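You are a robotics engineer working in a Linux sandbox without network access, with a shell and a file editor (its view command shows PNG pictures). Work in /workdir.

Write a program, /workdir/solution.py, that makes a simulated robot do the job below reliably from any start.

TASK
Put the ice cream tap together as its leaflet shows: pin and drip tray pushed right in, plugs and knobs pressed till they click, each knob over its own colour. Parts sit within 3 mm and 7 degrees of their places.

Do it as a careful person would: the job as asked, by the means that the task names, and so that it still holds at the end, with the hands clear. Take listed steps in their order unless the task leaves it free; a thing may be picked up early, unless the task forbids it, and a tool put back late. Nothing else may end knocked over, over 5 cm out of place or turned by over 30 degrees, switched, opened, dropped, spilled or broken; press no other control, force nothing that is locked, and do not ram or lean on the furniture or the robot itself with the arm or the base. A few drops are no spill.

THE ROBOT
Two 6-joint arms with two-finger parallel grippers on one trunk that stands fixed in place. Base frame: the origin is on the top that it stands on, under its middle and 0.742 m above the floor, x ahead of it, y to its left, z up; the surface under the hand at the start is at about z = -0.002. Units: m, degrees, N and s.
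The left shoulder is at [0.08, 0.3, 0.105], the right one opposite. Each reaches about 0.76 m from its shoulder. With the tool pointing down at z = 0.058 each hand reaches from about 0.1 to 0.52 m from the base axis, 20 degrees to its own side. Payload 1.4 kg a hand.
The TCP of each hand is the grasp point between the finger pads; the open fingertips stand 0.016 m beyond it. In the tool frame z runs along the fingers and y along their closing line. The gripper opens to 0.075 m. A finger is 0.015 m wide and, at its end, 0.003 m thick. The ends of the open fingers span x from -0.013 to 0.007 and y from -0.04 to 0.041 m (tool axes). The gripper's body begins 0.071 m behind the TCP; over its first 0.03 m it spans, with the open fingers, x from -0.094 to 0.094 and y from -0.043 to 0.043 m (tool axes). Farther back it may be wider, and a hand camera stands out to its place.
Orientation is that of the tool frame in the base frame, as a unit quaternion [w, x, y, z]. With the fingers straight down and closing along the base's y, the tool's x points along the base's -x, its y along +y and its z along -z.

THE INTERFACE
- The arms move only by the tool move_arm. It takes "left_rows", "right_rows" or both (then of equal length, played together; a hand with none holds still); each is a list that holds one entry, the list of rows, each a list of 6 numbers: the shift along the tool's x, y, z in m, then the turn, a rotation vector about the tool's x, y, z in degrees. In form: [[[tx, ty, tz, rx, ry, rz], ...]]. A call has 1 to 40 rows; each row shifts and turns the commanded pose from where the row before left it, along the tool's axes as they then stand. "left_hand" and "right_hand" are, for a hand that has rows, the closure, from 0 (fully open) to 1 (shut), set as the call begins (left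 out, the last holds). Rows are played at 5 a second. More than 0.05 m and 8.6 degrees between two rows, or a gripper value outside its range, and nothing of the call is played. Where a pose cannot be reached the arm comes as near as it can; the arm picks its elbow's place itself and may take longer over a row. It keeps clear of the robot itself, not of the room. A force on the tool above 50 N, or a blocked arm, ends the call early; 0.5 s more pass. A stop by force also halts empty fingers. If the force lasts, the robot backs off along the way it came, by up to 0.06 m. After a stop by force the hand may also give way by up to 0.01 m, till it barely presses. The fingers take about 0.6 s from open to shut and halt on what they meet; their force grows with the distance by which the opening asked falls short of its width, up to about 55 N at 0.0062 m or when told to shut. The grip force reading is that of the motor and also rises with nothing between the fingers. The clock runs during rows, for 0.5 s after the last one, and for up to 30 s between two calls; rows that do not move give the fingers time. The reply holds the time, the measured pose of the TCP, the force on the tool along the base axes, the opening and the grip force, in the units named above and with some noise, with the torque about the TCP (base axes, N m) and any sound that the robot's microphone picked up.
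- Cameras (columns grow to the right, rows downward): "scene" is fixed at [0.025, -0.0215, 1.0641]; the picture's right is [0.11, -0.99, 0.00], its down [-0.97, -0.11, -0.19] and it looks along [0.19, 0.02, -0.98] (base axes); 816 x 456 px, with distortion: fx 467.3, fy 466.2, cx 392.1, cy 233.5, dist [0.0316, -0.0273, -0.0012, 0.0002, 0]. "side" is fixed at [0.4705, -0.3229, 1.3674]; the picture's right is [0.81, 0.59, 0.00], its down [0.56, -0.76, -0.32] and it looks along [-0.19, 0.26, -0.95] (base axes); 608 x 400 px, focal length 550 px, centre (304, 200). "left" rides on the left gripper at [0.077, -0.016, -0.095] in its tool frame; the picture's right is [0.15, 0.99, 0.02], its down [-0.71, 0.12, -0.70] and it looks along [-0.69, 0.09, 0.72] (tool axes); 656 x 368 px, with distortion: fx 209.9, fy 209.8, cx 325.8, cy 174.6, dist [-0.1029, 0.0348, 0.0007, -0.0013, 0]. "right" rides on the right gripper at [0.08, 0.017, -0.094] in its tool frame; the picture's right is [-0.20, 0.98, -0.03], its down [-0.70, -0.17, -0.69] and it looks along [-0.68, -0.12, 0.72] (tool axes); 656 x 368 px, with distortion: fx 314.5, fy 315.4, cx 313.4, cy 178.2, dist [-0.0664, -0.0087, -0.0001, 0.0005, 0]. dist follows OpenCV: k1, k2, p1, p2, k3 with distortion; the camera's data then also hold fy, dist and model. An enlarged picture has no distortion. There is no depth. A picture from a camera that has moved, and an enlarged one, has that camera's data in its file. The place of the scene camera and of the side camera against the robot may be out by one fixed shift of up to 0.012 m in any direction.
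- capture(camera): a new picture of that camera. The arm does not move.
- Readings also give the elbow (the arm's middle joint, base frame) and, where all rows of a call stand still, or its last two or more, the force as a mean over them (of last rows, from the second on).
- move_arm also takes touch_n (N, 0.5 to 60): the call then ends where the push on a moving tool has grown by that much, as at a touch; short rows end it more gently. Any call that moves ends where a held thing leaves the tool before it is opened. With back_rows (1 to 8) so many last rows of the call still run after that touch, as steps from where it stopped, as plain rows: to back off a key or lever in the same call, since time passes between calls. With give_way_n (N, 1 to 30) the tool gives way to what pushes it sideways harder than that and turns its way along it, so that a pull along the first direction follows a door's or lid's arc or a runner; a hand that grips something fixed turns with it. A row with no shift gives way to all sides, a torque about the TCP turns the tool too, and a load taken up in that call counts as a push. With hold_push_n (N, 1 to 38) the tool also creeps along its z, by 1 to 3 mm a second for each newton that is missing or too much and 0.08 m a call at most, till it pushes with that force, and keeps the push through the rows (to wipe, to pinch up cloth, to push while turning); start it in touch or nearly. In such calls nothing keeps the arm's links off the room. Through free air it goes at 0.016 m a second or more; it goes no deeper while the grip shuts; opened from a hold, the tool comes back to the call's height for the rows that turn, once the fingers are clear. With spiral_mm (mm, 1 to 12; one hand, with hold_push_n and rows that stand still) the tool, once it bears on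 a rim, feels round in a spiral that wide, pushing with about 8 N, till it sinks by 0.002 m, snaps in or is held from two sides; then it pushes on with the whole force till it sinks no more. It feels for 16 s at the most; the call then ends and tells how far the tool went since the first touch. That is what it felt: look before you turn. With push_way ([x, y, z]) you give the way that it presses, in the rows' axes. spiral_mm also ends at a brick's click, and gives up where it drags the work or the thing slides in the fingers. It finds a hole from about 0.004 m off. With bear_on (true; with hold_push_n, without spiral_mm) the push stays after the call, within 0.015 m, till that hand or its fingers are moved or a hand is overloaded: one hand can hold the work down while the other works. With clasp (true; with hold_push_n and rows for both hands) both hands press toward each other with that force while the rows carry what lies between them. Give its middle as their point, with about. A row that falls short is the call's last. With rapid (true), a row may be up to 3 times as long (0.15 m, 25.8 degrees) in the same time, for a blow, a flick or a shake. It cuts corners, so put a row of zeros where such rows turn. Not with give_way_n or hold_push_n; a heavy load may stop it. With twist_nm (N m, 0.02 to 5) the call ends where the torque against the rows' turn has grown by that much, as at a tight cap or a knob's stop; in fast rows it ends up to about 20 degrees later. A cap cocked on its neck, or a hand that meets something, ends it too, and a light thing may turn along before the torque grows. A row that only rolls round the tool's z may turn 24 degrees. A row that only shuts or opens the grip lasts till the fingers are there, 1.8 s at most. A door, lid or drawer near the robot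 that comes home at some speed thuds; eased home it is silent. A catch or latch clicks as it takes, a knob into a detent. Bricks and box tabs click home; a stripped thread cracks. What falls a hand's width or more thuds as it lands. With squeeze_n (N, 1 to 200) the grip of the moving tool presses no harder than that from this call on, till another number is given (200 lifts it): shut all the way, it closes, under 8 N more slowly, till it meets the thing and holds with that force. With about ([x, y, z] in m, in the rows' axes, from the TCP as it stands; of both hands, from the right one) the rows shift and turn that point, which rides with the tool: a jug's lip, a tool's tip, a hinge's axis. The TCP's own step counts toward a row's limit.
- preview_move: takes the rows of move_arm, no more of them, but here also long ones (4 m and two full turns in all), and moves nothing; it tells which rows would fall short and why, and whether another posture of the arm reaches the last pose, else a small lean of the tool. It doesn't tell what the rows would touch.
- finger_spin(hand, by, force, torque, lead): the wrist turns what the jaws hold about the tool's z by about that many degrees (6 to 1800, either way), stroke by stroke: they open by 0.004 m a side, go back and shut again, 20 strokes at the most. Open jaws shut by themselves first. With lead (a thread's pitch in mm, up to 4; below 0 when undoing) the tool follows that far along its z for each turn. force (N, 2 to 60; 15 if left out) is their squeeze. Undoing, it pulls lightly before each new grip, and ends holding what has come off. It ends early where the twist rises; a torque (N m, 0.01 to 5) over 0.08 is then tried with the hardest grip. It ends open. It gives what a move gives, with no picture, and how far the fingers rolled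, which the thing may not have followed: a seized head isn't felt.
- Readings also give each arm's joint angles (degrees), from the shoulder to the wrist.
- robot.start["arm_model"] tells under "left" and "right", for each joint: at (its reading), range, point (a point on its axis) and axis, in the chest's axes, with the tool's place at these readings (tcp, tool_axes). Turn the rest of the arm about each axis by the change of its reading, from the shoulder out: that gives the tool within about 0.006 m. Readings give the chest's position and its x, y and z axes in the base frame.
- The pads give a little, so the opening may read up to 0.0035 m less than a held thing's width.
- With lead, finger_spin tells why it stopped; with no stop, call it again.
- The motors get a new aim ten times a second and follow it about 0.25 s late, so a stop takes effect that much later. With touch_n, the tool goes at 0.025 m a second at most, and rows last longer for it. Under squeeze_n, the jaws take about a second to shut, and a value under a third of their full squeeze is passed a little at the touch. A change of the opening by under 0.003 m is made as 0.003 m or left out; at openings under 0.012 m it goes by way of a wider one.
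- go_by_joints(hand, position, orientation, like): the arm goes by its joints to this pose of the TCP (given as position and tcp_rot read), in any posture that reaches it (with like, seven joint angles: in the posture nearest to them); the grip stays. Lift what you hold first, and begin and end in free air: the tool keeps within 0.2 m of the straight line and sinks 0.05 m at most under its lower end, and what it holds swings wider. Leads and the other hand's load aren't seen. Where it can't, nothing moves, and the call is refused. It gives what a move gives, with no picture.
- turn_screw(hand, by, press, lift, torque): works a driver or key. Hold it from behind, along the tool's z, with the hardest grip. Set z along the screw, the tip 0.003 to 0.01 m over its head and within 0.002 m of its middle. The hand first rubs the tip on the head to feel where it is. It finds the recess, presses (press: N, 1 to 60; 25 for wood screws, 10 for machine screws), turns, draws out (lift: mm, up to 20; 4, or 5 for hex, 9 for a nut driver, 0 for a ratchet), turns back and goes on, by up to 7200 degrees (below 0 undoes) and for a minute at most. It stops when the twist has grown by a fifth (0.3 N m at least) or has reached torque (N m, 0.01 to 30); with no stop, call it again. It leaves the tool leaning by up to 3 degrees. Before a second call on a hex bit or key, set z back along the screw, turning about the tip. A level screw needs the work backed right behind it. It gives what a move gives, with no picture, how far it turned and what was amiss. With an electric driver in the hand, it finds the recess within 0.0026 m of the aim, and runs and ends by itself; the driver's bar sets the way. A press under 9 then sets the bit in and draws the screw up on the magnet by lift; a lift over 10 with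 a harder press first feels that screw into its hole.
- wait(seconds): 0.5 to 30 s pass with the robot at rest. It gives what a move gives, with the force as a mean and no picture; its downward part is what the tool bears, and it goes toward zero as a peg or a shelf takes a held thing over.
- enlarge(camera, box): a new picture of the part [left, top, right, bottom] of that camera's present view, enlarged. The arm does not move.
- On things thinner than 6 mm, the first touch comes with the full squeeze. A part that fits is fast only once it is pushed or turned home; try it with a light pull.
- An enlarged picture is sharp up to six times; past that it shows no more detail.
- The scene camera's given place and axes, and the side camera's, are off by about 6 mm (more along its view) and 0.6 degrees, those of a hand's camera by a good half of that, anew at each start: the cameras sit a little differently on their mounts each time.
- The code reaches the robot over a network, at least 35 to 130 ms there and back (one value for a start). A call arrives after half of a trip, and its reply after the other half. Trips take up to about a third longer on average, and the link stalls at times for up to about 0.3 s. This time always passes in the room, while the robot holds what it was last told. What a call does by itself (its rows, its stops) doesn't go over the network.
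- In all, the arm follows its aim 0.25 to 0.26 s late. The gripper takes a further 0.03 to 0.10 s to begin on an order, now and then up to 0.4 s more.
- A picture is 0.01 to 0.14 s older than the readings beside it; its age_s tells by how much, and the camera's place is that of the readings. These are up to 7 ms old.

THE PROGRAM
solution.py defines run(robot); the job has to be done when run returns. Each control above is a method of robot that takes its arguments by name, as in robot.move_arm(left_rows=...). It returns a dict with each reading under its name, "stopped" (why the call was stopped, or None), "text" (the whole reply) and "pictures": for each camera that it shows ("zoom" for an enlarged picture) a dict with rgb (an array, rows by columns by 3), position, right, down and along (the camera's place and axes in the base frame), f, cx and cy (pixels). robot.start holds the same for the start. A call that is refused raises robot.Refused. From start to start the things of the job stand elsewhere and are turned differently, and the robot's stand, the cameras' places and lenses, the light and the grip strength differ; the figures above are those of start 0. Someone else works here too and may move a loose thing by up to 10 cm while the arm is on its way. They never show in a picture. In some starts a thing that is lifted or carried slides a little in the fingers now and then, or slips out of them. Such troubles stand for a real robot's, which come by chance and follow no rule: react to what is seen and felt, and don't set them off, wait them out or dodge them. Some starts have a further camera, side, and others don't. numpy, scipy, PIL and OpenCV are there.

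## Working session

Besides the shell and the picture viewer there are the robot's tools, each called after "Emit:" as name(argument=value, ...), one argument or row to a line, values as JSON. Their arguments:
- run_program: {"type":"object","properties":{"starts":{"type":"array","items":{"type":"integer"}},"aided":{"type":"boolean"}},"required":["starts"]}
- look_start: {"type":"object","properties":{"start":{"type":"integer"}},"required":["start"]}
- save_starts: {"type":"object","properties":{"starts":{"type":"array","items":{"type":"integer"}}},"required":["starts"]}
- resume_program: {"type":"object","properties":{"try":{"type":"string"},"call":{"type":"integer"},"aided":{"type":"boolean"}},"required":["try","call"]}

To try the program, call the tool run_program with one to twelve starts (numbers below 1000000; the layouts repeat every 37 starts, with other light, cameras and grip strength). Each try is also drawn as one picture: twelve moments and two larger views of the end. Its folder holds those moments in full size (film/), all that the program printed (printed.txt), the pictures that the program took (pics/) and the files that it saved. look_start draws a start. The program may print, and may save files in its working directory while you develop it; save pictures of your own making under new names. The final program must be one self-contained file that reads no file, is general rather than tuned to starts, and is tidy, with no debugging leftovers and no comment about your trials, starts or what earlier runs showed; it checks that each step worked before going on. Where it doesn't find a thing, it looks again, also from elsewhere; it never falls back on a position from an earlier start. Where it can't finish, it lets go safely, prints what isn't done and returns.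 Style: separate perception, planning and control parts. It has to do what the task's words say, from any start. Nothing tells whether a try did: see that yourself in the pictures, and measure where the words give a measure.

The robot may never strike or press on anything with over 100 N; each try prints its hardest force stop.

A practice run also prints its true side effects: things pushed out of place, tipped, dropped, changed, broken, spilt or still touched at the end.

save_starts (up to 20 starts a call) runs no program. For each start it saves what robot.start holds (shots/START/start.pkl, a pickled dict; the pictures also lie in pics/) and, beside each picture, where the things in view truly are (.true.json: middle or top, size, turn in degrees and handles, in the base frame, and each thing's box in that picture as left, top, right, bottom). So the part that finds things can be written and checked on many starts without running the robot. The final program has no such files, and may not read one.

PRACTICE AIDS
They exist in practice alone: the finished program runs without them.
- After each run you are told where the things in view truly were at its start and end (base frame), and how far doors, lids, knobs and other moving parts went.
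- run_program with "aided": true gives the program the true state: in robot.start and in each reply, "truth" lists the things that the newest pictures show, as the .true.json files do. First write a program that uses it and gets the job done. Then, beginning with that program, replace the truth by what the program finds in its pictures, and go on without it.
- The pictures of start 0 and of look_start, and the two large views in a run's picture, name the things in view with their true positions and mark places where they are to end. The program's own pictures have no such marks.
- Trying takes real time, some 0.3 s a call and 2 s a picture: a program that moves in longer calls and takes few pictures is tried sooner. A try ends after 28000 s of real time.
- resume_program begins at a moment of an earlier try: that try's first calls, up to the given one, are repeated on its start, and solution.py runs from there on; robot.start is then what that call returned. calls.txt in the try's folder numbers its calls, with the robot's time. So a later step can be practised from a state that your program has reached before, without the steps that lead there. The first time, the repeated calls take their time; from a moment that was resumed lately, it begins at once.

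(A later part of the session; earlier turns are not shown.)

```bash
cd /workdir && cat src/a_geometry.py src/c_models.py
```

```text
import copy
import functools
import itertools
import math

import cv2
import numpy as np
from scipy import ndimage
from scipy.optimize import linear_sum_assignment
from scipy.sparse.csgraph import dijkstra
from scipy.spatial import cKDTree
from scipy.spatial.transform import Rotation

# ======================================================================================
# Geometry and kinematics
# ======================================================================================

MM = 1e-3
DEG = math.pi / 180
EX, EY, EZ = np.eye(3)
HANDS = ('left', 'right')


def unit(v):
    v = np.asarray(v, float)
    return v / (np.linalg.norm(v, axis=-1, keepdims=True) + 1e-12)


def norm(v):
    return float(np.linalg.norm(v))


def wrap(angle):
    return (angle + math.pi) % (2 * math.pi) - math.pi


def angle_between(a, b):
    return math.atan2(norm(np.cross(a, b)), float(np.dot(a, b)))


def rot(vector):
    """The rotation matrix of a rotation vector."""
    return cv2.Rodrigues(np.asarray(vector, float).reshape(3, 1))[0]


def rotvec(matrix):
    return Rotation.from_matrix(matrix).as_rotvec()


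def rot_about(axis, angles):
    """Rotation matrices about the coordinate axis 0, 1 or 2, for an array of angles."""
    angles = np.asarray(angles, float)
    i, j = (axis + 1) % 3, (axis + 2) % 3
    out = np.zeros(angles.shape + (3, 3))
    out[..., axis, axis] = 1
    out[..., i, i] = out[..., j, j] = np.cos(angles)
    out[..., j, i] = np.sin(angles)
    out[..., i, j] = -out[..., j, i]
    return out


def rot_between(a, b):
    """The smallest rotation that takes direction a to direction b."""
    return rot(unit(np.cross(a, b)) * angle_between(a, b))


def pose(rotation=None, position=(0, 0, 0)):
    rotation = np.eye(3) if rotation is None else np.asarray(rotation, float)
    position = np.asarray(position, float)
    out = np.zeros(np.broadcast_shapes(rotation.shape[:-2], position.shape[:-1]) + (4, 4))
    out[..., :3, :3] = rotation
    out[..., :3, 3] = position
    out[..., 3, 3] = 1
    return out


def shift(vector):
    return pose(None, vector)


def inverse(frame):
    turned = np.swapaxes(frame[..., :3, :3], -1, -2)
    return pose(turned, -(turned @ frame[..., :3, 3:])[..., 0])


def apply(frame, points):
    return np.asarray(points, float) @ frame[:3, :3].T + frame[:3, 3]


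def apply_each(frames, points):
    return points @ np.swapaxes(frames[..., :3, :3], -1, -2) + frames[..., None, :3, 3]


def spin(angles):
    return pose(rot_about(2, angles))


def corners(low, high):
    return np.array(list(itertools.product(*zip(low, high))), float)


def small_motion(twist):
    """The pose of a shift (first three numbers) and a turn (last three)."""
    return pose(rot(twist[3:6]), twist[:3])


def twist_between(a, b):
    """The shift and turn from pose a to pose b, along the axes of a."""
    step = inverse(a) @ b
    return np.concatenate([step[:3, 3], rotvec(step[:3, :3])])


def blend(a, b, share):
    return a @ small_motion(twist_between(a, b) * share)


def turned_about(frame, rotation, point):
    return pose(rotation, point - rotation @ point) @ frame


def heading(direction):
    return math.atan2(direction[1], direction[0])


def level(angle):
    return np.array([math.cos(angle), math.sin(angle), 0.0])


def tool_axes(facing, lean):
    """Tool axes with a level closing line. The hand camera looks along `facing`; the fingers
    lean that way from straight down by `lean`."""
    return rot_about(2, facing) @ rot_about(1, math.pi - np.asarray(lean, float))


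class Kinematics:
    """One arm in closed form. Zero angles: upper arm up, forearm and fingers ahead."""

    USED, ZERO = [0, 1, 3, 4, 5, 6], np.array([0, 0, 90, 0, 90, 0.0])

    def __init__(self, model, chest):
        used, zero = self.USED, self.ZERO
        points = np.array(model['point'], float)[used] + chest
        axes = unit(np.array(model['axis'], float)[used])
        tcp = np.array(model['tcp'], float) + chest
        for j, change in enumerate((zero - np.array(model['at'])[used]) * DEG):
            turn = rot(axes[j] * change)
            points[j + 1:] = (points[j + 1:] - points[j]) @ turn.T + points[j]
            axes[j + 1:] = axes[j + 1:] @ turn.T
            tcp = turn @ (tcp - points[j]) + points[j]
        self.signs = np.sign(axes[range(6), [2, 1, 1, 1, 2, 0]])
        ends = (np.array(model['range'], float)[used] - zero[:, None]) * self.signs[:, None] * DEG
        self.low, self.high = ends.min(1), ends.max(1)
        self.base = np.array([points[0, 0], points[0, 1], points[1, 2]])
        self.shoulder = points[1, 0] - points[0, 0]
        self.upper = points[2, 2] - points[1, 2]
        self.fore = (points[3] - points[2]) * [1, 0, 1]
        self.wrist = points[4, 0] - points[3, 0]
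        self.grip = np.array([points[5, 2] - tcp[2], 0, tcp[0] - points[4, 0]])

    def chain(self, q):
        """Tool poses, and a point on each joint's axis with that axis, for joint angles (..., 6)."""
        q = np.asarray(q, float)
        r1 = rot_about(2, q[..., 0])
        r2 = r1 @ rot_about(1, q[..., 1])
        r3 = r2 @ rot_about(1, q[..., 2])
        r4 = r3 @ rot_about(1, q[..., 3])
        r5 = r4 @ rot_about(2, q[..., 4])
        tool = r5 @ rot_about(0, q[..., 5]) @ rot_about(1, math.pi / 2)
        p2 = self.base + r1[..., 0] * self.shoulder
        p3 = p2 + r2[..., 2] * self.upper
        p4 = p3 + r3 @ self.fore
        p5 = p4 + r4[..., 0] * self.wrist
        points = np.stack([np.broadcast_to(self.base, p2.shape), p2, p3, p4, p5, p5], -2)
        axes = np.stack([r1[..., 2], r1[..., 1], r1[..., 1], r1[..., 1], r4[..., 2], r5[..., 0]], -2)
        return pose(tool, p5 + tool @ self.grip), points, axes

    def forward(self, q):
        return self.chain(q)[0]

    def jacobian(self, q):
        tool, points, axes = self.chain(q)
        return np.vstack([np.cross(axes, tool[:3, 3] - points).T, axes.T])

    def posture(self, readings, tool):
        """The joint angles that agree best with the joints' rounded readings and the tool's noisy one."""
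        q = (np.array(readings)[self.USED] - self.ZERO) * self.signs * DEG
        slopes, noise = self.jacobian(q), np.diag([0.15 * MM] * 3 + [0.07 * DEG] * 3) / (0.03 * DEG)
        expected = self.forward(q)
        miss = np.append((tool - expected)[:3, 3], rotvec(tool[:3, :3] @ expected[:3, :3].T))
        return q + slopes.T @ np.linalg.solve(slopes @ slopes.T + noise ** 2, miss)

    def solve(self, tools, offsets=0.0):
        """Joint angles, less `offsets`, for tool poses (..., 4, 4), and the angle left to the nearest
        limit (below zero where the pose is out of reach)."""
        axes = tools[..., :3, :3]
        centre = tools[..., :3, 3] - axes @ self.grip - self.base
        q1 = np.arctan2(centre[..., 1], centre[..., 0])
        local = rot_about(2, -q1) @ axes
        q5 = np.arcsin(np.clip(local[..., 1, 2], -1, 1))
        pitch = np.arctan2(-local[..., 2, 2], local[..., 0, 2])
        rest = rot_about(2, -q5) @ rot_about(1, -pitch) @ local
        q6 = np.arctan2(rest[..., 2, 1], rest[..., 1, 1])
        out = np.hypot(centre[..., 0], centre[..., 1]) - self.shoulder - self.wrist * np.cos(pitch)
        up = centre[..., 2] + self.wrist * np.sin(pitch)
        fore, span = norm(self.fore), np.hypot(out, up) + 1e-9
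        cosine = (span ** 2 - self.upper ** 2 - fore ** 2) / (2 * self.upper * fore)
        bend = np.arccos(np.clip(cosine, -1, 1))
        q2 = np.arctan2(out, up) - np.arctan2(fore * np.sin(bend), self.upper + fore * np.cos(bend))
        q3 = bend - math.atan2(self.fore[0], self.fore[2])
        q = np.stack([q1, q2, q3, wrap(pitch - q2 - q3), q5, q6], -1) - offsets
        room = np.minimum(q - self.low, self.high - q).min(-1)
        return q, np.minimum(room, 0.5 * (bend - 22 * DEG) - 3 * np.maximum(cosine - 1, 0))
from b_shapes import *

# ======================================================================================
# The tap, its parts and the gripper, in millimetres at their usual size.
# The tap's frame: origin on the table under the middle bore, x to the back, y to the left.
# ======================================================================================

TOP, FRONT, PLATE = 114.6, -60.0, 3.0
ROWS = (55.0, 0.0, -55.0)
PLUG_X, HINGE_X, HINGE_Z = 40.0, -33.0, 9.8
LUG_INNER, LUG_OUTER, SHOULDER = 10.75, 19.65, 54.6
HOLES = np.array([(0, y, 13.25) for y in ROWS] + [(PLUG_X, y, 8.25) for y in ROWS[::2]])
BASE = corners((-95, -100, 0), (60, 100, PLATE))
FLAVOURS = ('vanilla', 'berry', 'cocoa')


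def label(y, colour):
    return Patch((FRONT - 0.2, y, TOP - 24.3), (0, 0, 15), (0, 25, 0), colour)


def tap_shapes(flavours=(None,) * 3):
    shapes = [Box((FRONT, -90, TOP - 62.3), (58, 90, TOP), None, 3.4, creases=False)]
    shapes += [Mouth((x, y, TOP), EZ, radius, 'black', 1.55, 1.7) for x, y, radius in HOLES]
    for y, flavour in zip(ROWS, flavours):
        shapes.append(label(y, flavour))
        for right, left in ((y - LUG_OUTER, y - LUG_INNER), (y + LUG_INNER, y + LUG_OUTER)):
            shapes.append(Box((-46, right, TOP - 0.25), (-20, left, TOP + 20.8), None, 0.8))
            shapes.append(Mouth((HINGE_X, right, TOP + HINGE_Z), -EY, 5, None))
    return shapes


def finger_shapes(side):
    """One finger; y counts from its pad. Each cut is z, the greatest and least x, the inner and outer y."""
    cuts = [(16, 7, -5.9, 0.02, 2.74), (12, 7.1, -9.55, 0.07, 3.38), (-12.15, 7.29, -29.2, 0.74, 7.74),
            (-42, 8.27, -61.6, 3.73, 19.5)]
    faces = [[(a, side * near, z), (a, side * far, z), (b, side * far, z), (b, side * near, z)]
             for z, a, b, near, far in cuts]
    return [Prism(faces[k], faces[k + 1], 'black', (k == 0, False)) for k in range(3)]


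def octagon(radius, z):
    return ring((np.arange(8) + 0.5) * math.pi / 4) * radius + EZ * z


def rounded_rectangle(half_x, half_y, radius, z):
    angles = np.array([quarter * 90 + k for quarter in range(4) for k in (0, 45, 90)]) * DEG
    centres = np.repeat([[1, 1, 0], [-1, 1, 0], [-1, -1, 0], [1, -1, 0]], 3, 0) * [half_x - radius, half_y - radius, 0]
    return centres + ring(angles) * radius + EZ * z


FINGERS = {side: finger_shapes(side) for side in (-1, 1)}
PALM = [Box((-100, -72, -95), (10, 72, -42), None)]


class Kind:
    """A kind of part. `middle` is the height of its bulk; `fold` is how often it looks the same in one
    turn about its z; `rests` are the turns (degrees about x, then y) in which it can lie on the table;
    `grips` are the points at which to pinch it, and `width` is its width there."""

    def __init__(self, name, shapes, middle, fold, rests, grips, width):
        self.name, self.shapes, self.fold = name, shapes, fold
        self.grips, self.width = np.array(grips, float), width
        self.colour = next((shape.colour for shape in shapes if shape.colour not in (None, 'shade')), None)
        self.skin = skin_of(shapes)
        outlines = np.concatenate([shape.edges(900 * level(k * math.pi / 3), 4)[0] for shape in shapes for k in range(3)])
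        self.cover = outlines[np.unique(np.floor(outlines / 11), axis=0, return_index=True)[1]]
        self.middle = middle * EZ
        self.radius = float(np.linalg.norm(self.skin - self.middle, axis=1).max())
        self.rests = [rot_about(1, y * DEG) @ rot_about(0, x * DEG) for x, y in rests]
        self.turns = spin(np.arange(fold) * 2 * math.pi / fold)

    def resting(self, rest, place, yaw, scale):
        """Its pose when it lies with its middle over a place on the table."""
        turn = rot_about(2, yaw) @ self.rests[rest]
        lift = -((self.skin - self.middle) @ self.rests[rest][2]).min()
        return pose(turn, place + (EZ * lift - turn @ self.middle) * scale * MM)

    def yaws(self, rest, step):
        """The turns on the table in which it looks different."""
        upright = abs(self.rests[rest][2, 2]) > 0.9
        return spaced(0, 2 * math.pi / (self.fold if upright else 1), step)


ROUND = 24
VALVE = Kind('valve', [Round([(0, 10.9), (1.8, 12.9), (56.4, 12.9), (56.4, 5.9), (69, 5.9), (69, 12.9), (84.9, 12.9),
                              (86.2, 11.6)], 'blue')], 43, ROUND, [(0, 0), (0, 90)], [(0, 0, 76)], 26)
PLUG = Kind('plug', [Round([(0, 7), (1, 7.9), (22.3, 7.9), (22.3, 10.8), (37.5, 10.8), (38.5, 9.8)], 'orange')],
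            21, ROUND, [(0, 83), (0, 0), (0, 180)], [(0, 0, 30.5)], 21.6)
KNOBS = {flavour: Kind(flavour + ' knob', [Round([(0, 12.1), (0.4, 12.5), (30, 12.5), (34, 8.5)], flavour, True),
                                           Mouth((0, 0, 0), -EZ, 5.7, None)],
                       17, ROUND, [(0, 90), (0, 0), (0, 180)], [(0, 0, 17)], 25)
         for flavour in FLAVOURS}
LEVER = Kind('lever', [Box((-12, -10, 0), (12, 10, 20), None, 1), Box((11, -5.7, 6.4), (26.5, 5.7, 13), None, 1),
                       Round([(20, 6), (SHOULDER, 6), (SHOULDER, 4.3), (62.5, 4.4), (64, 3.2)], None, True),
                       Mouth((0, 10, 10), EY, 3.35, 'shade'), Mouth((0, -10, 10), -EY, 3.35, 'shade', 1.6, 1.6)],
             12, 1, [(0, 0), (90, 0), (-90, 0), (0, -90)], [(0, 0, 42)], 12)
PIN = Kind('pin', [Round([(0, 1.6), (6, 3), (149.5, 3)], None), Prism(octagon(9.9, 149.5), octagon(9.9, 174), 'black')],
           162, 8, [(0, 87.5)], [(0, 0, 162), (0, 0, 166)], 18.3)
TRAY = Kind('drip tray', [Prism(rounded_rectangle(34, 80, 5, 0), rounded_rectangle(34, 80, 5, 20), 'black')],
            10, 2, [(0, 0)], [(-33, y, 13) for y in (-25, 0, 25)], 2)
STOCK = {TRAY: 1, VALVE: 3, PLUG: 2, **dict.fromkeys(KNOBS.values(), 1), PIN: 1, LEVER: 3}


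class Seat:
    """A part's place in the tap, and the way into it. Counted back from home, the part first meets the
    tap at `entry`, stays in by itself from `caught` on, and is let go at `release`. `lead` is its end
    that goes in first; `tail` is where it is pushed."""

    def __init__(self, kind, place, way, entry, caught, release, lead, tail, axes=None, clicks=False):
        self.kind, self.place, self.way, self.axes, self.clicks = kind, np.array(place, float), way, axes, clicks
        self.entry, self.caught, self.release = entry, caught, release
        self.lead, self.tail = np.array(lead, float), np.array(tail, float)
        across = EX if way[1] else EY
        self.sideways = np.array([across, np.cross(way, across) * (kind.fold > 2)])
        self.part, self.done, self.clicked = None, False, False


def leaflet_steps(flavours):
    """The seats, step by step as the leaflet shows them."""
    return [[Seat(VALVE, (0, y, TOP - 52), -EZ, 52, 40, 0, (0, 0, 0), (0, 0, 86)) for y in ROWS],
            [Seat(PLUG, (PLUG_X, y, TOP - 22.3), -EZ, 22.3, 15.5, 7.5, (0, 0, 0), (0, 0, 38.5), clicks=True)
             for y in ROWS[::2]],
            [Seat(LEVER, (HINGE_X, y, TOP), EX, 25, 2.5, 0, (20, 0, 10), (-12, 0, 12)) for y in ROWS],
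            [Seat(PIN, (HINGE_X, ROWS[2] - LUG_OUTER + 149.5, TOP + HINGE_Z), EY, 149.5, 13, 0, (0, 0, 0), (0, 0, 174),
                  rot_about(0, math.pi / 2))],
            [Seat(KNOBS[flavour], (HINGE_X, y, TOP + SHOULDER), -EZ, 64 - SHOULDER, 6, 0, (0, 0, 0), (0, 0, 34), clicks=True)
             for y, flavour in zip(ROWS, flavours)],
            [Seat(TRAY, (-36, 0, PLATE), EX, 56, 56, 50, (34, 0, 10), (-34, 0, 14))]]
```

```bash
cd /workdir && cat src/j_job.py
```

```text
from i_control import *

# ======================================================================================
# Control: both arms at the job
# ======================================================================================

# Postures of the left arm that sweep the table, but for the first joint, and that joint's angles.
SWEEPS = (((-20, 14, 84, 20, 90), (12, -15, -42, -69)), ((8, -14, 84, -20, -90), (-50, -25, 0, 25, 50)))
SETBACKS = 2


def box_around(points, margin):
    return np.concatenate([point + corners([-margin] * 3, [margin] * 3) for point in np.reshape(points, (-1, 3))])


class Job:
    def __init__(self, robot):
        self.world = World(robot.start)
        self.drivers = {arm: Driver(robot, self.world, arm) for arm in self.world.arms}
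        self.steps, self.surveys = [], 0

    # Getting about

    def space_for(self, arm, postures=()):
        other = self.world.other(arm)
        return Space(self.world).beside(other, [other.q, *postures], load_of(other, self.world.scale))

    def travel(self, arm, goal, width=None, ahead=(), make_way=True):
        """Takes an arm to a posture. The other arm makes way for that and for the postures ahead."""
        driver, load = self.drivers[arm], load_of(arm, self.world.scale)
        space, breadth = self.space_for(arm), arm.width if width is None else width
        route = space.route(arm, arm.q, goal, breadth, load)
        if route is None or space.from_other_arm(arm, np.vstack([*route, *ahead]), load).min() < 0.005:
            return make_way and self.park(self.world.other(arm)) and self.travel(arm, goal, width, ahead, False)
        up, across, down = route
        if len(up):
            driver.follow(up + driver.band.mean(0))
        driver.renew_aim()
        driver.follow(across + driver.band.mean(0), width)
        if np.abs(across[-1] - arm.q).max() > 6 * DEG:
            driver.aim, driver.aim_known = arm.read, False
            raise Setback('the %s arm did not get where it was sent' % arm.hand)
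        if len(down):
            driver.follow(down + driver.lag)
        log('travel', arm.hand, [len(leg) for leg in route], (goal / DEG).round(), 'lack', ((goal - arm.q) / DEG).round(1))  # DEV
        return True

    def park(self, arm):
        return norm(arm.q - PARK * arm.mirror) < 3 * DEG or self.travel(arm, PARK * arm.mirror, make_way=False)

    def park_both(self):
        for arm in self.world.arms + self.world.arms[:1]:
            self.park(arm)

    def reach(self, arm, tools, width=None):
        """Takes an arm to the first of some tool poses, with room for the others."""
        postures = arm.joints_for(np.array(tools))[0]
        if not self.travel(arm, postures[0], width, postures[1:]):
            raise Setback('no free way for the %s arm' % arm.hand)
        return postures

    def face(self, arm, points, dislike, without=None, postures=None):
        """Takes an arm's camera to where it sees these points, clear of the other arm's postures.
        Gives the line of sight, or None."""
        world = self.world
        space = Space(world) if postures is None else self.space_for(arm, postures)
        blockers = world.blockers(without) + (world.overview.blockers[1:] if world.overview else [])
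        for posture in plan_looks(space, arm, points, blockers, dislike):
            if self.travel(arm, posture, make_way=postures is None):
                return unit(points.mean(0) - (arm.tool @ arm.mount())[:3, 3])
        return None

    # Looking the bench over

    def survey(self):
        """Finds the tap, the loose parts and what else stands about. Each time it looks from new places."""
        world, views = self.world, []
        turn = (0, 9, -9, 5, -5)[self.surveys % 5]
        for arm in world.arms:
            for rest, firsts in SWEEPS:
                for first in firsts:
                    if self.travel(arm, np.array([first + turn, *rest]) * DEG * arm.mirror, WIDE_OPEN):
                        views.append(self.drivers[arm].look())
            self.park(arm)
        if not self.surveys:
            world.learn_cameras(views)
        self.surveys += 1
        first_time = world.overview is None
        if (first_time or world.track_tap(views, 6 * MM) < 3) and not world.find_tap(views):
            raise Setback('the tap is not in sight')
        close = [view for arm in world.arms for view in self.circle_tap(arm, 3 if first_time else 1)]
        if first_time:
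            world.find_tap(close)
        if not world.track_tap(views * first_time + close, 6 * MM):
            raise Setback('the tap is not in sight')
        log('cal', world.calibration.state[:5], *[(arm.errors / Arm.SPREAD).round(1) for arm in world.arms])  # DEV
        if not world.flavours and not world.read_labels(views + close):
            raise Setback('the labels cannot be read')
        dump('survey', (world, views + close))  # DEV
        world.take_stock(views + close)
        log('stock', [(part.kind.name[:5], round(part.support, 2)) for part in world.parts])  # DEV
        self.clear_doubts()
        show_map(world)  # DEV

    def circle_tap(self, arm, count):
        """Views of what is behind the tap, of its front, and of its top."""
        top = [(x, y, TOP + 2) for x in (-10, 50) for y in (-75, 75)]
        behind = [(x, y, 25) for x in (85, 115) for y in (-100, -35, 35, 100)] + [(20, y, 25) for y in (-125, 125)]
        front = [(FRONT - 3, y, TOP - 25) for y in ROWS]
        sights, views = [], []
        for points, dip in ((behind + top, 70), (front + top, 35), (top, 50))[:count]:
            sight = self.face(arm, self.world.on_tap(points), unlike(sights, dip * DEG))
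            if sight is not None:
                sights.append(sight)
                views.append(self.drivers[arm].look())
        self.park(arm)
        return views

    def inspect(self, kind, place, expected=None):
        """Looks closely, from two sides, for a part at a place."""
        world, sights, views = self.world, [], []
        points = apply(expected.frame, kind.cover * world.scale * MM) if expected else box_around(place + 0.02 * EZ, 0.015)
        for arm in sorted(world.arms, key=lambda arm: norm(arm.kinematics.base - place)):
            while len(views) < 2:
                sight = self.face(arm, points, unlike(sights, 48 * DEG), expected)
                if sight is None:
                    break
                sights.append(sight)
                views.append(self.drivers[arm].look(points, 0.022 if expected else min(kind.radius, 100) * MM))
        return world.recognise(kind, views, place, 0.02, expected) if views else None

    def clear_doubts(self):
        """Inspects the parts that the wide views leave unsure, and the leads for those still missing."""
        world = self.world
        for part in [part for kind in STOCK for part in world.loose(kind) if part.support < 0.5]:
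            seen = self.inspect(part.kind, part.middle(world.scale), part)
            world.parts = [other for other in world.parts if other is not part] + [seen] * bool(seen)
            world.draw_map()
        for kind in STOCK:
            leads = world.overview.leads(kind, world.explained(8 * MM)) if world.missing(kind) else []
            leads = [place for place in leads if min(norm(place - arm.kinematics.base) for arm in world.arms) < 0.65]
            for place in sorted(leads[:8], key=lambda place: norm(place - world.calibration.tap[:3, 3]))[:4]:
                seen = self.inspect(kind, place) if world.missing(kind) else None
                if seen and not world.explained(0)[cell_of(seen.middle(world.scale))]:
                    world.parts.append(seen)
                    world.draw_map()

    # Taking parts up and putting them down

    def pick(self, transfer):
        """Takes a part off the table. Gives False where it lies otherwise than the plan had it."""
        world, part, arm = self.world, transfer.part, transfer.arm
        driver, kind, planned = self.drivers[arm], part.kind, part.frame @ transfer.grasp
        points, width = apply(part.frame, kind.cover * world.scale * MM), transfer.width + 2 * transfer.margin
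        peek = plan_peek(Space(world), arm, backed_off(planned, HOVER), points, width)
        self.reach(arm, [peek, backed_off(planned, HOVER), planned], width)
        seen = world.recognise(kind, [driver.look(points, 0.02)], part.middle(world.scale), 0.015, part)
        if seen is None:
            raise Setback('the %s is not where it was' % kind.name)
        part.frame, part.rest = seen.frame, seen.rest
        tool = min(part.frame @ kind.turns @ transfer.grasp, key=lambda option: norm(option - planned))
        if norm((tool - planned)[:3, 3]) > 8 * MM or norm(twist_between(planned, tool)[3:]) > 14 * DEG \
                or arm.joints_for(tool)[1] < 0:
            return False
        driver.glide(backed_off(tool, HOVER), 0.06)
        driver.settle(backed_off(tool, HOVER), 3 * MM)
        way = unit((tool - backed_off(tool, HOVER))[:3, 3])
        if driver.feed(backed_off(tool, HOVER), way, HOVER * np.array([0.3, 0.6, 0.85, 1])) < HOVER - 5 * MM:
            raise Setback('the fingers meet something over the %s' % kind.name)
        miss = driver.settle(tool, 1.3 * MM, tries=3)
        driver.grip(0.0)
        log('picked', kind.name, 'miss %.1f width %.1f' % (miss / MM, arm.width / MM))  # DEV
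        if not -5 * MM < arm.width - transfer.width < 3.5 * MM:
            driver.grip(max(width, arm.width + 8 * MM))
            raise Setback('the fingers missed the %s' % kind.name)
        in_hand = inverse(arm.tool) @ part.frame
        grip = inverse(part.frame) @ tool @ PINCH
        part.in_hand, arm.held = shift(-EY * (in_hand @ grip)[1, 3]) @ in_hand, part
        driver.glide(backed_off(tool, HOVER), 0.025)
        self.check_grip(arm)
        if world.watch_held([driver.look(part.skin(world.scale), 0.012)], 0.3) < SEEN:
            raise Setback('the %s is not seen in the fingers' % kind.name)
        return True

    def has_lost(self, arm):
        return arm.width < min(arm.held.kind.width - 4, 3) * MM

    def check_grip(self, arm):
        if self.has_lost(arm):
            raise Setback('the %s has slipped out of the fingers' % arm.held.kind.name)

    def let_go(self, arm, margin):
        driver, part = self.drivers[arm], arm.held
        driver.relax()
        part.in_hand, arm.held = None, None
        driver.grip(arm.width + (2 * margin + 1.5) * MM)
        driver.glide(backed_off(arm.tool, 0.02), 0.008)

    def put_down(self, arm, frames):
        """Puts the held part on the table, in whichever of these poses is easiest."""
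        world, driver, part = self.world, self.drivers[arm], arm.held
        tool = plan_put_down(world, arm, np.array(frames))
        if tool is None:
            raise Setback('the %s cannot be put down as it is held' % part.kind.name)
        self.reach(arm, [backed_off(tool, HOVER), tool])
        self.check_grip(arm)
        frame = tool @ part.in_hand
        world.watch_held([driver.look(part.skin(world.scale), 0.012)], 0.3)
        above = shift(8 * MM * EZ) @ frame @ inverse(part.in_hand)
        driver.glide(above, 0.018)
        driver.settle(above, 1.5 * MM)
        driver.feed(above, -EZ, np.array([3, 6, 8, 9]) * MM, 6)
        self.let_go(arm, 10)

    # Seating

    def post_witness(self, arm, postures, points, part):
        """Brings the other arm's camera to where it sees these points from another side. Gives the arms
        that can look."""
        other = self.world.other(arm)
        own_sight = unit(points.mean(0) - (arm.tool_at(postures[-1]) @ arm.mount())[:3, 3])
        return [arm] + [other] * (self.face(other, points, unlike([own_sight], 30 * DEG), part, postures) is not None)

    def views_of(self, lookers, points):
        """Views of some points at the tap; the calibration learns from them."""
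        views = [self.drivers[arm].look(points, 0.04) for arm in lookers]
        self.world.calibration.loosen_tap(0.15 * MM)
        if not self.world.track_tap(views, blockers=views[0].gripper):
            raise Setback('the tap is not where it was')
        return views

    def insert(self, arm, seat):
        """Takes the held part into its seat as far as the fingers can, and lets go."""
        world, driver, part = self.world, self.drivers[arm], arm.held
        size = world.scale * MM
        costs = seat_costs(world, Space(world), arm, seat, part.kind.turns @ inverse(part.in_hand))
        if np.isinf(costs.min()):
            raise Setback('the %s cannot be seated as it is held' % part.kind.name)
        part.in_hand = part.in_hand @ inverse(part.kind.turns[costs.argmin()])

        def tool_at(short):
            lift = 0.7 * MM * (part.kind in (LEVER, TRAY)) + 6 * MM * (short > seat.entry + 8 and not seat.way[2])
            return shift(EZ * lift) @ world.seat_frame(seat, short) @ inverse(part.in_hand)

        def shown():
            return np.vstack([apply(part.frame, np.array([seat.lead, part.kind.middle, seat.tail]) * size), mouth])

        def observe(slack):
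            self.check_grip(arm)
            support = world.watch_held(self.views_of(lookers, shown()), slack)
            log('offset', np.array(world.offset(seat, part)) / [1, 1, DEG])  # DEV
            return support

        def line_up(short):
            for _ in range(4):
                driver.glide(tool_at(short), 0.007)
                miss = driver.settle(tool_at(short), 0.8 * MM, apply(part.in_hand, seat.lead * size), world.way(seat))
                log('settled %.1f' % (miss / MM))  # DEV
                if observe(0.3) < SEEN:
                    raise Setback('the %s is not seen in the fingers' % part.kind.name)
                if world.offset(seat, part)[1] < 1.5:
                    return

        def back_out():
            depth = seat.entry + 8 - world.offset(seat, part)[0]
            driver.glide(shift(-world.way(seat) * max(depth, 1) * size) @ arm.tool, 0.006, False)

        postures = self.reach(arm, [tool_at(short) for short in (seat.entry + STANDOFF, seat.release, seat.entry)])
        mouth = apply(world.seat_frame(seat, seat.entry + 2), seat.lead * size)
        near = part.kind.cover[np.linalg.norm(part.kind.cover - seat.lead, axis=1) < 45]
        points = np.vstack([apply(world.seat_frame(seat, seat.entry + 3), near * size), [mouth] * 5])
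        lookers = self.post_witness(arm, postures, points, part)
        observe(1.0)
        start = seat.entry + 4
        length = start - seat.release + 0.5
        marks = [mark for mark in (2, 4, 6, 8.5, 11.5, 15, *range(19, 200, 5)) if mark < length - 1] + [length] * 2
        try:
            for _ in range(4):
                line_up(start)
                driver.clicks = 0
                driver.feed(tool_at(start), world.way(seat), np.array(marks) * size,
                            sideways=seat.sideways @ world.calibration.tap[:3, :3].T)
                driver.relax()
                observe(0.3)
                short, beside, turned = world.offset(seat, part)
                if short < seat.caught and beside < 6 and turned < 12 * DEG:
                    break
                back_out()
                observe(0.6)
            else:
                raise Setback('the %s does not go in' % part.kind.name)
        except Setback:
            back_out()
            raise
        part.seat, seat.part = seat, part
        self.let_go(arm, 6)
        seat.clicked = driver.clicks > 0
        self.judge(seat, self.views_of(lookers, shown()))

    def judge(self, seat, views):
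        """Notes whether the part in a seat is home. Tells whether it was seen."""
        seen = self.world.watch_seated(seat, views) > SEEN
        short, beside, turned = self.world.offset(seat, seat.part)
        if seen:
            seat.done = short < 1.5 and (seat.clicked or not seat.clicks)
        return seen

    def push_home(self, seat):
        """Pushes a part with shut fingers till it is home, and has clicked where it should."""
        world, part = self.world, seat.part
        size, way = world.scale * MM, world.way(seat)

        def tail():
            return apply(part.frame, seat.tail * size)

        planned, short = tail(), max(world.offset(seat, part)[0], 0)
        arm, touch = plan_push(world, part, planned, way, short * size)
        if arm is None:
            raise Setback('there is no room to push the %s' % part.kind.name)
        driver = self.drivers[arm]
        postures = self.reach(arm, [shift(way * ahead) @ touch for ahead in (-0.015, short * size + 0.035, -0.015)], 0.0)
        lookers = self.post_witness(arm, postures, box_around(planned + way * (short * size + 0.005), 0.008), part)
        for force in (30, 42, 48, 0) if seat.clicks else (12, 25, 40, 0) if way[2] else (6, 9, 9, 0):
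            self.judge(seat, self.views_of(lookers, [tail(), tail() + way * (short * size + 0.02)]))
            short = world.offset(seat, part)[0]
            if seat.done:
                return
            if not force:
                raise Setback('the %s does not go home' % part.kind.name)
            start = shift(tail() - planned - way * 0.005) @ touch
            driver.glide(start, 0.006)
            driver.settle(start, 1.0 * MM, way=way)
            free, driver.clicks = arm.force, 0
            driver.feed(start, way, np.arange(3, short + 12, 3) * MM, 4)
            for push in np.linspace(0, force, math.ceil(force / 6) + 1)[1:]:
                if driver.clicks:
                    break
                reached = (arm.tool - start)[:3, 3] @ way
                driver.bear(arm.joints_for(shift(way * reached) @ start)[0] + driver.band.mean(0), way * push)
                log('  press', push, arm.force - free, ((arm.tool - start)[:3, 3] / MM).round(1), (twist_between(start, arm.tool)[3:] / DEG).round(1))  # DEV
            seat.clicked |= driver.clicks > 0
            driver.relax()
            driver.glide(shift(-way * 0.016) @ arm.tool, 0.009)

    def fill(self, seats):
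        """Fills one of these seats, the one farthest from where its parts lie."""
        world = self.world
        lying = [part.frame[:3, 3] for seat in seats for part in world.loose(seat.kind)]
        seats = sorted(seats, key=lambda seat: -sum(norm(world.on_tap(seat.place) - place) for place in lying))
        seats = [seat for seat in seats if world.loose(seat.kind)]
        if not seats:
            raise Setback('a part is not in sight')
        seats = [seat for seat in seats if seat.kind is seats[0].kind]
        for attempt in range(7):
            transfers = plan_transfers(world, seats, 2.5 + 0.5 * attempt)
            if not transfers:
                break
            transfer = min(transfers, key=lambda option: seats.index(option.seat))
            log('transfer', transfer.part.kind.name, transfer.seat.place, transfer.arm.hand, round(transfer.cost, 1), 'lean', round(math.atan2(-transfer.grasp[2, 0], -transfer.grasp[2, 2]) / DEG), transfer.stopover and (len(transfer.stopover), transfer.stopover[0][:3, 3], transfer.width, transfer.margin))  # DEV
            if not self.pick(transfer):
                continue
            if transfer.stopover is None:
                return self.insert(transfer.arm, transfer.seat)
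            self.put_down(transfer.arm, transfer.stopover)
        raise Setback('the %s cannot be brought to its seat' % seats[0].kind.name)

    # The whole job

    def begin(self):
        for arm, driver in self.drivers.items():
            raised = pose(tool_axes(0, 15 * DEG), arm.read[:3, 3] + [-0.085, 0, 0.07])
            driver.send([blend(arm.read, raised, share) for share in (0.2, 0.5, 0.8, 1)])
            driver.follow([PARK * arm.mirror])

    def clear_hands(self):
        """Puts down what the hands still hold, and parks them."""
        world = self.world
        for arm, driver in self.drivers.items():
            driver.relax()
            if arm.held and self.has_lost(arm):
                world.parts.remove(arm.held)
                arm.held = None
            if arm.held:
                self.put_down(arm, [frame for frame, _ in stopovers(world, Space(world), arm.held.kind)])
        self.park_both()

    def assemble(self):
        self.steps = self.steps or leaflet_steps(self.world.flavours)
        for step in self.steps:
            while not all(seat.done for seat in step):
                checkpoint(self)  # DEV
                waiting = [seat for seat in step if seat.part and not seat.done]
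                if waiting:
                    self.push_home(waiting[0])
                else:
                    self.fill([seat for seat in step if not seat.part])

    def work(self):
        for _ in range(SETBACKS):
            try:
                if self.surveys:
                    self.clear_hands()
                else:
                    self.begin()
                self.survey()
                self.assemble()
                break
            except Setback as setback:
                log('SETBACK', setback)  # DEV
                print('Setback:', setback)
        self.clear_hands()


def run(robot):
    Job(robot).work()
```

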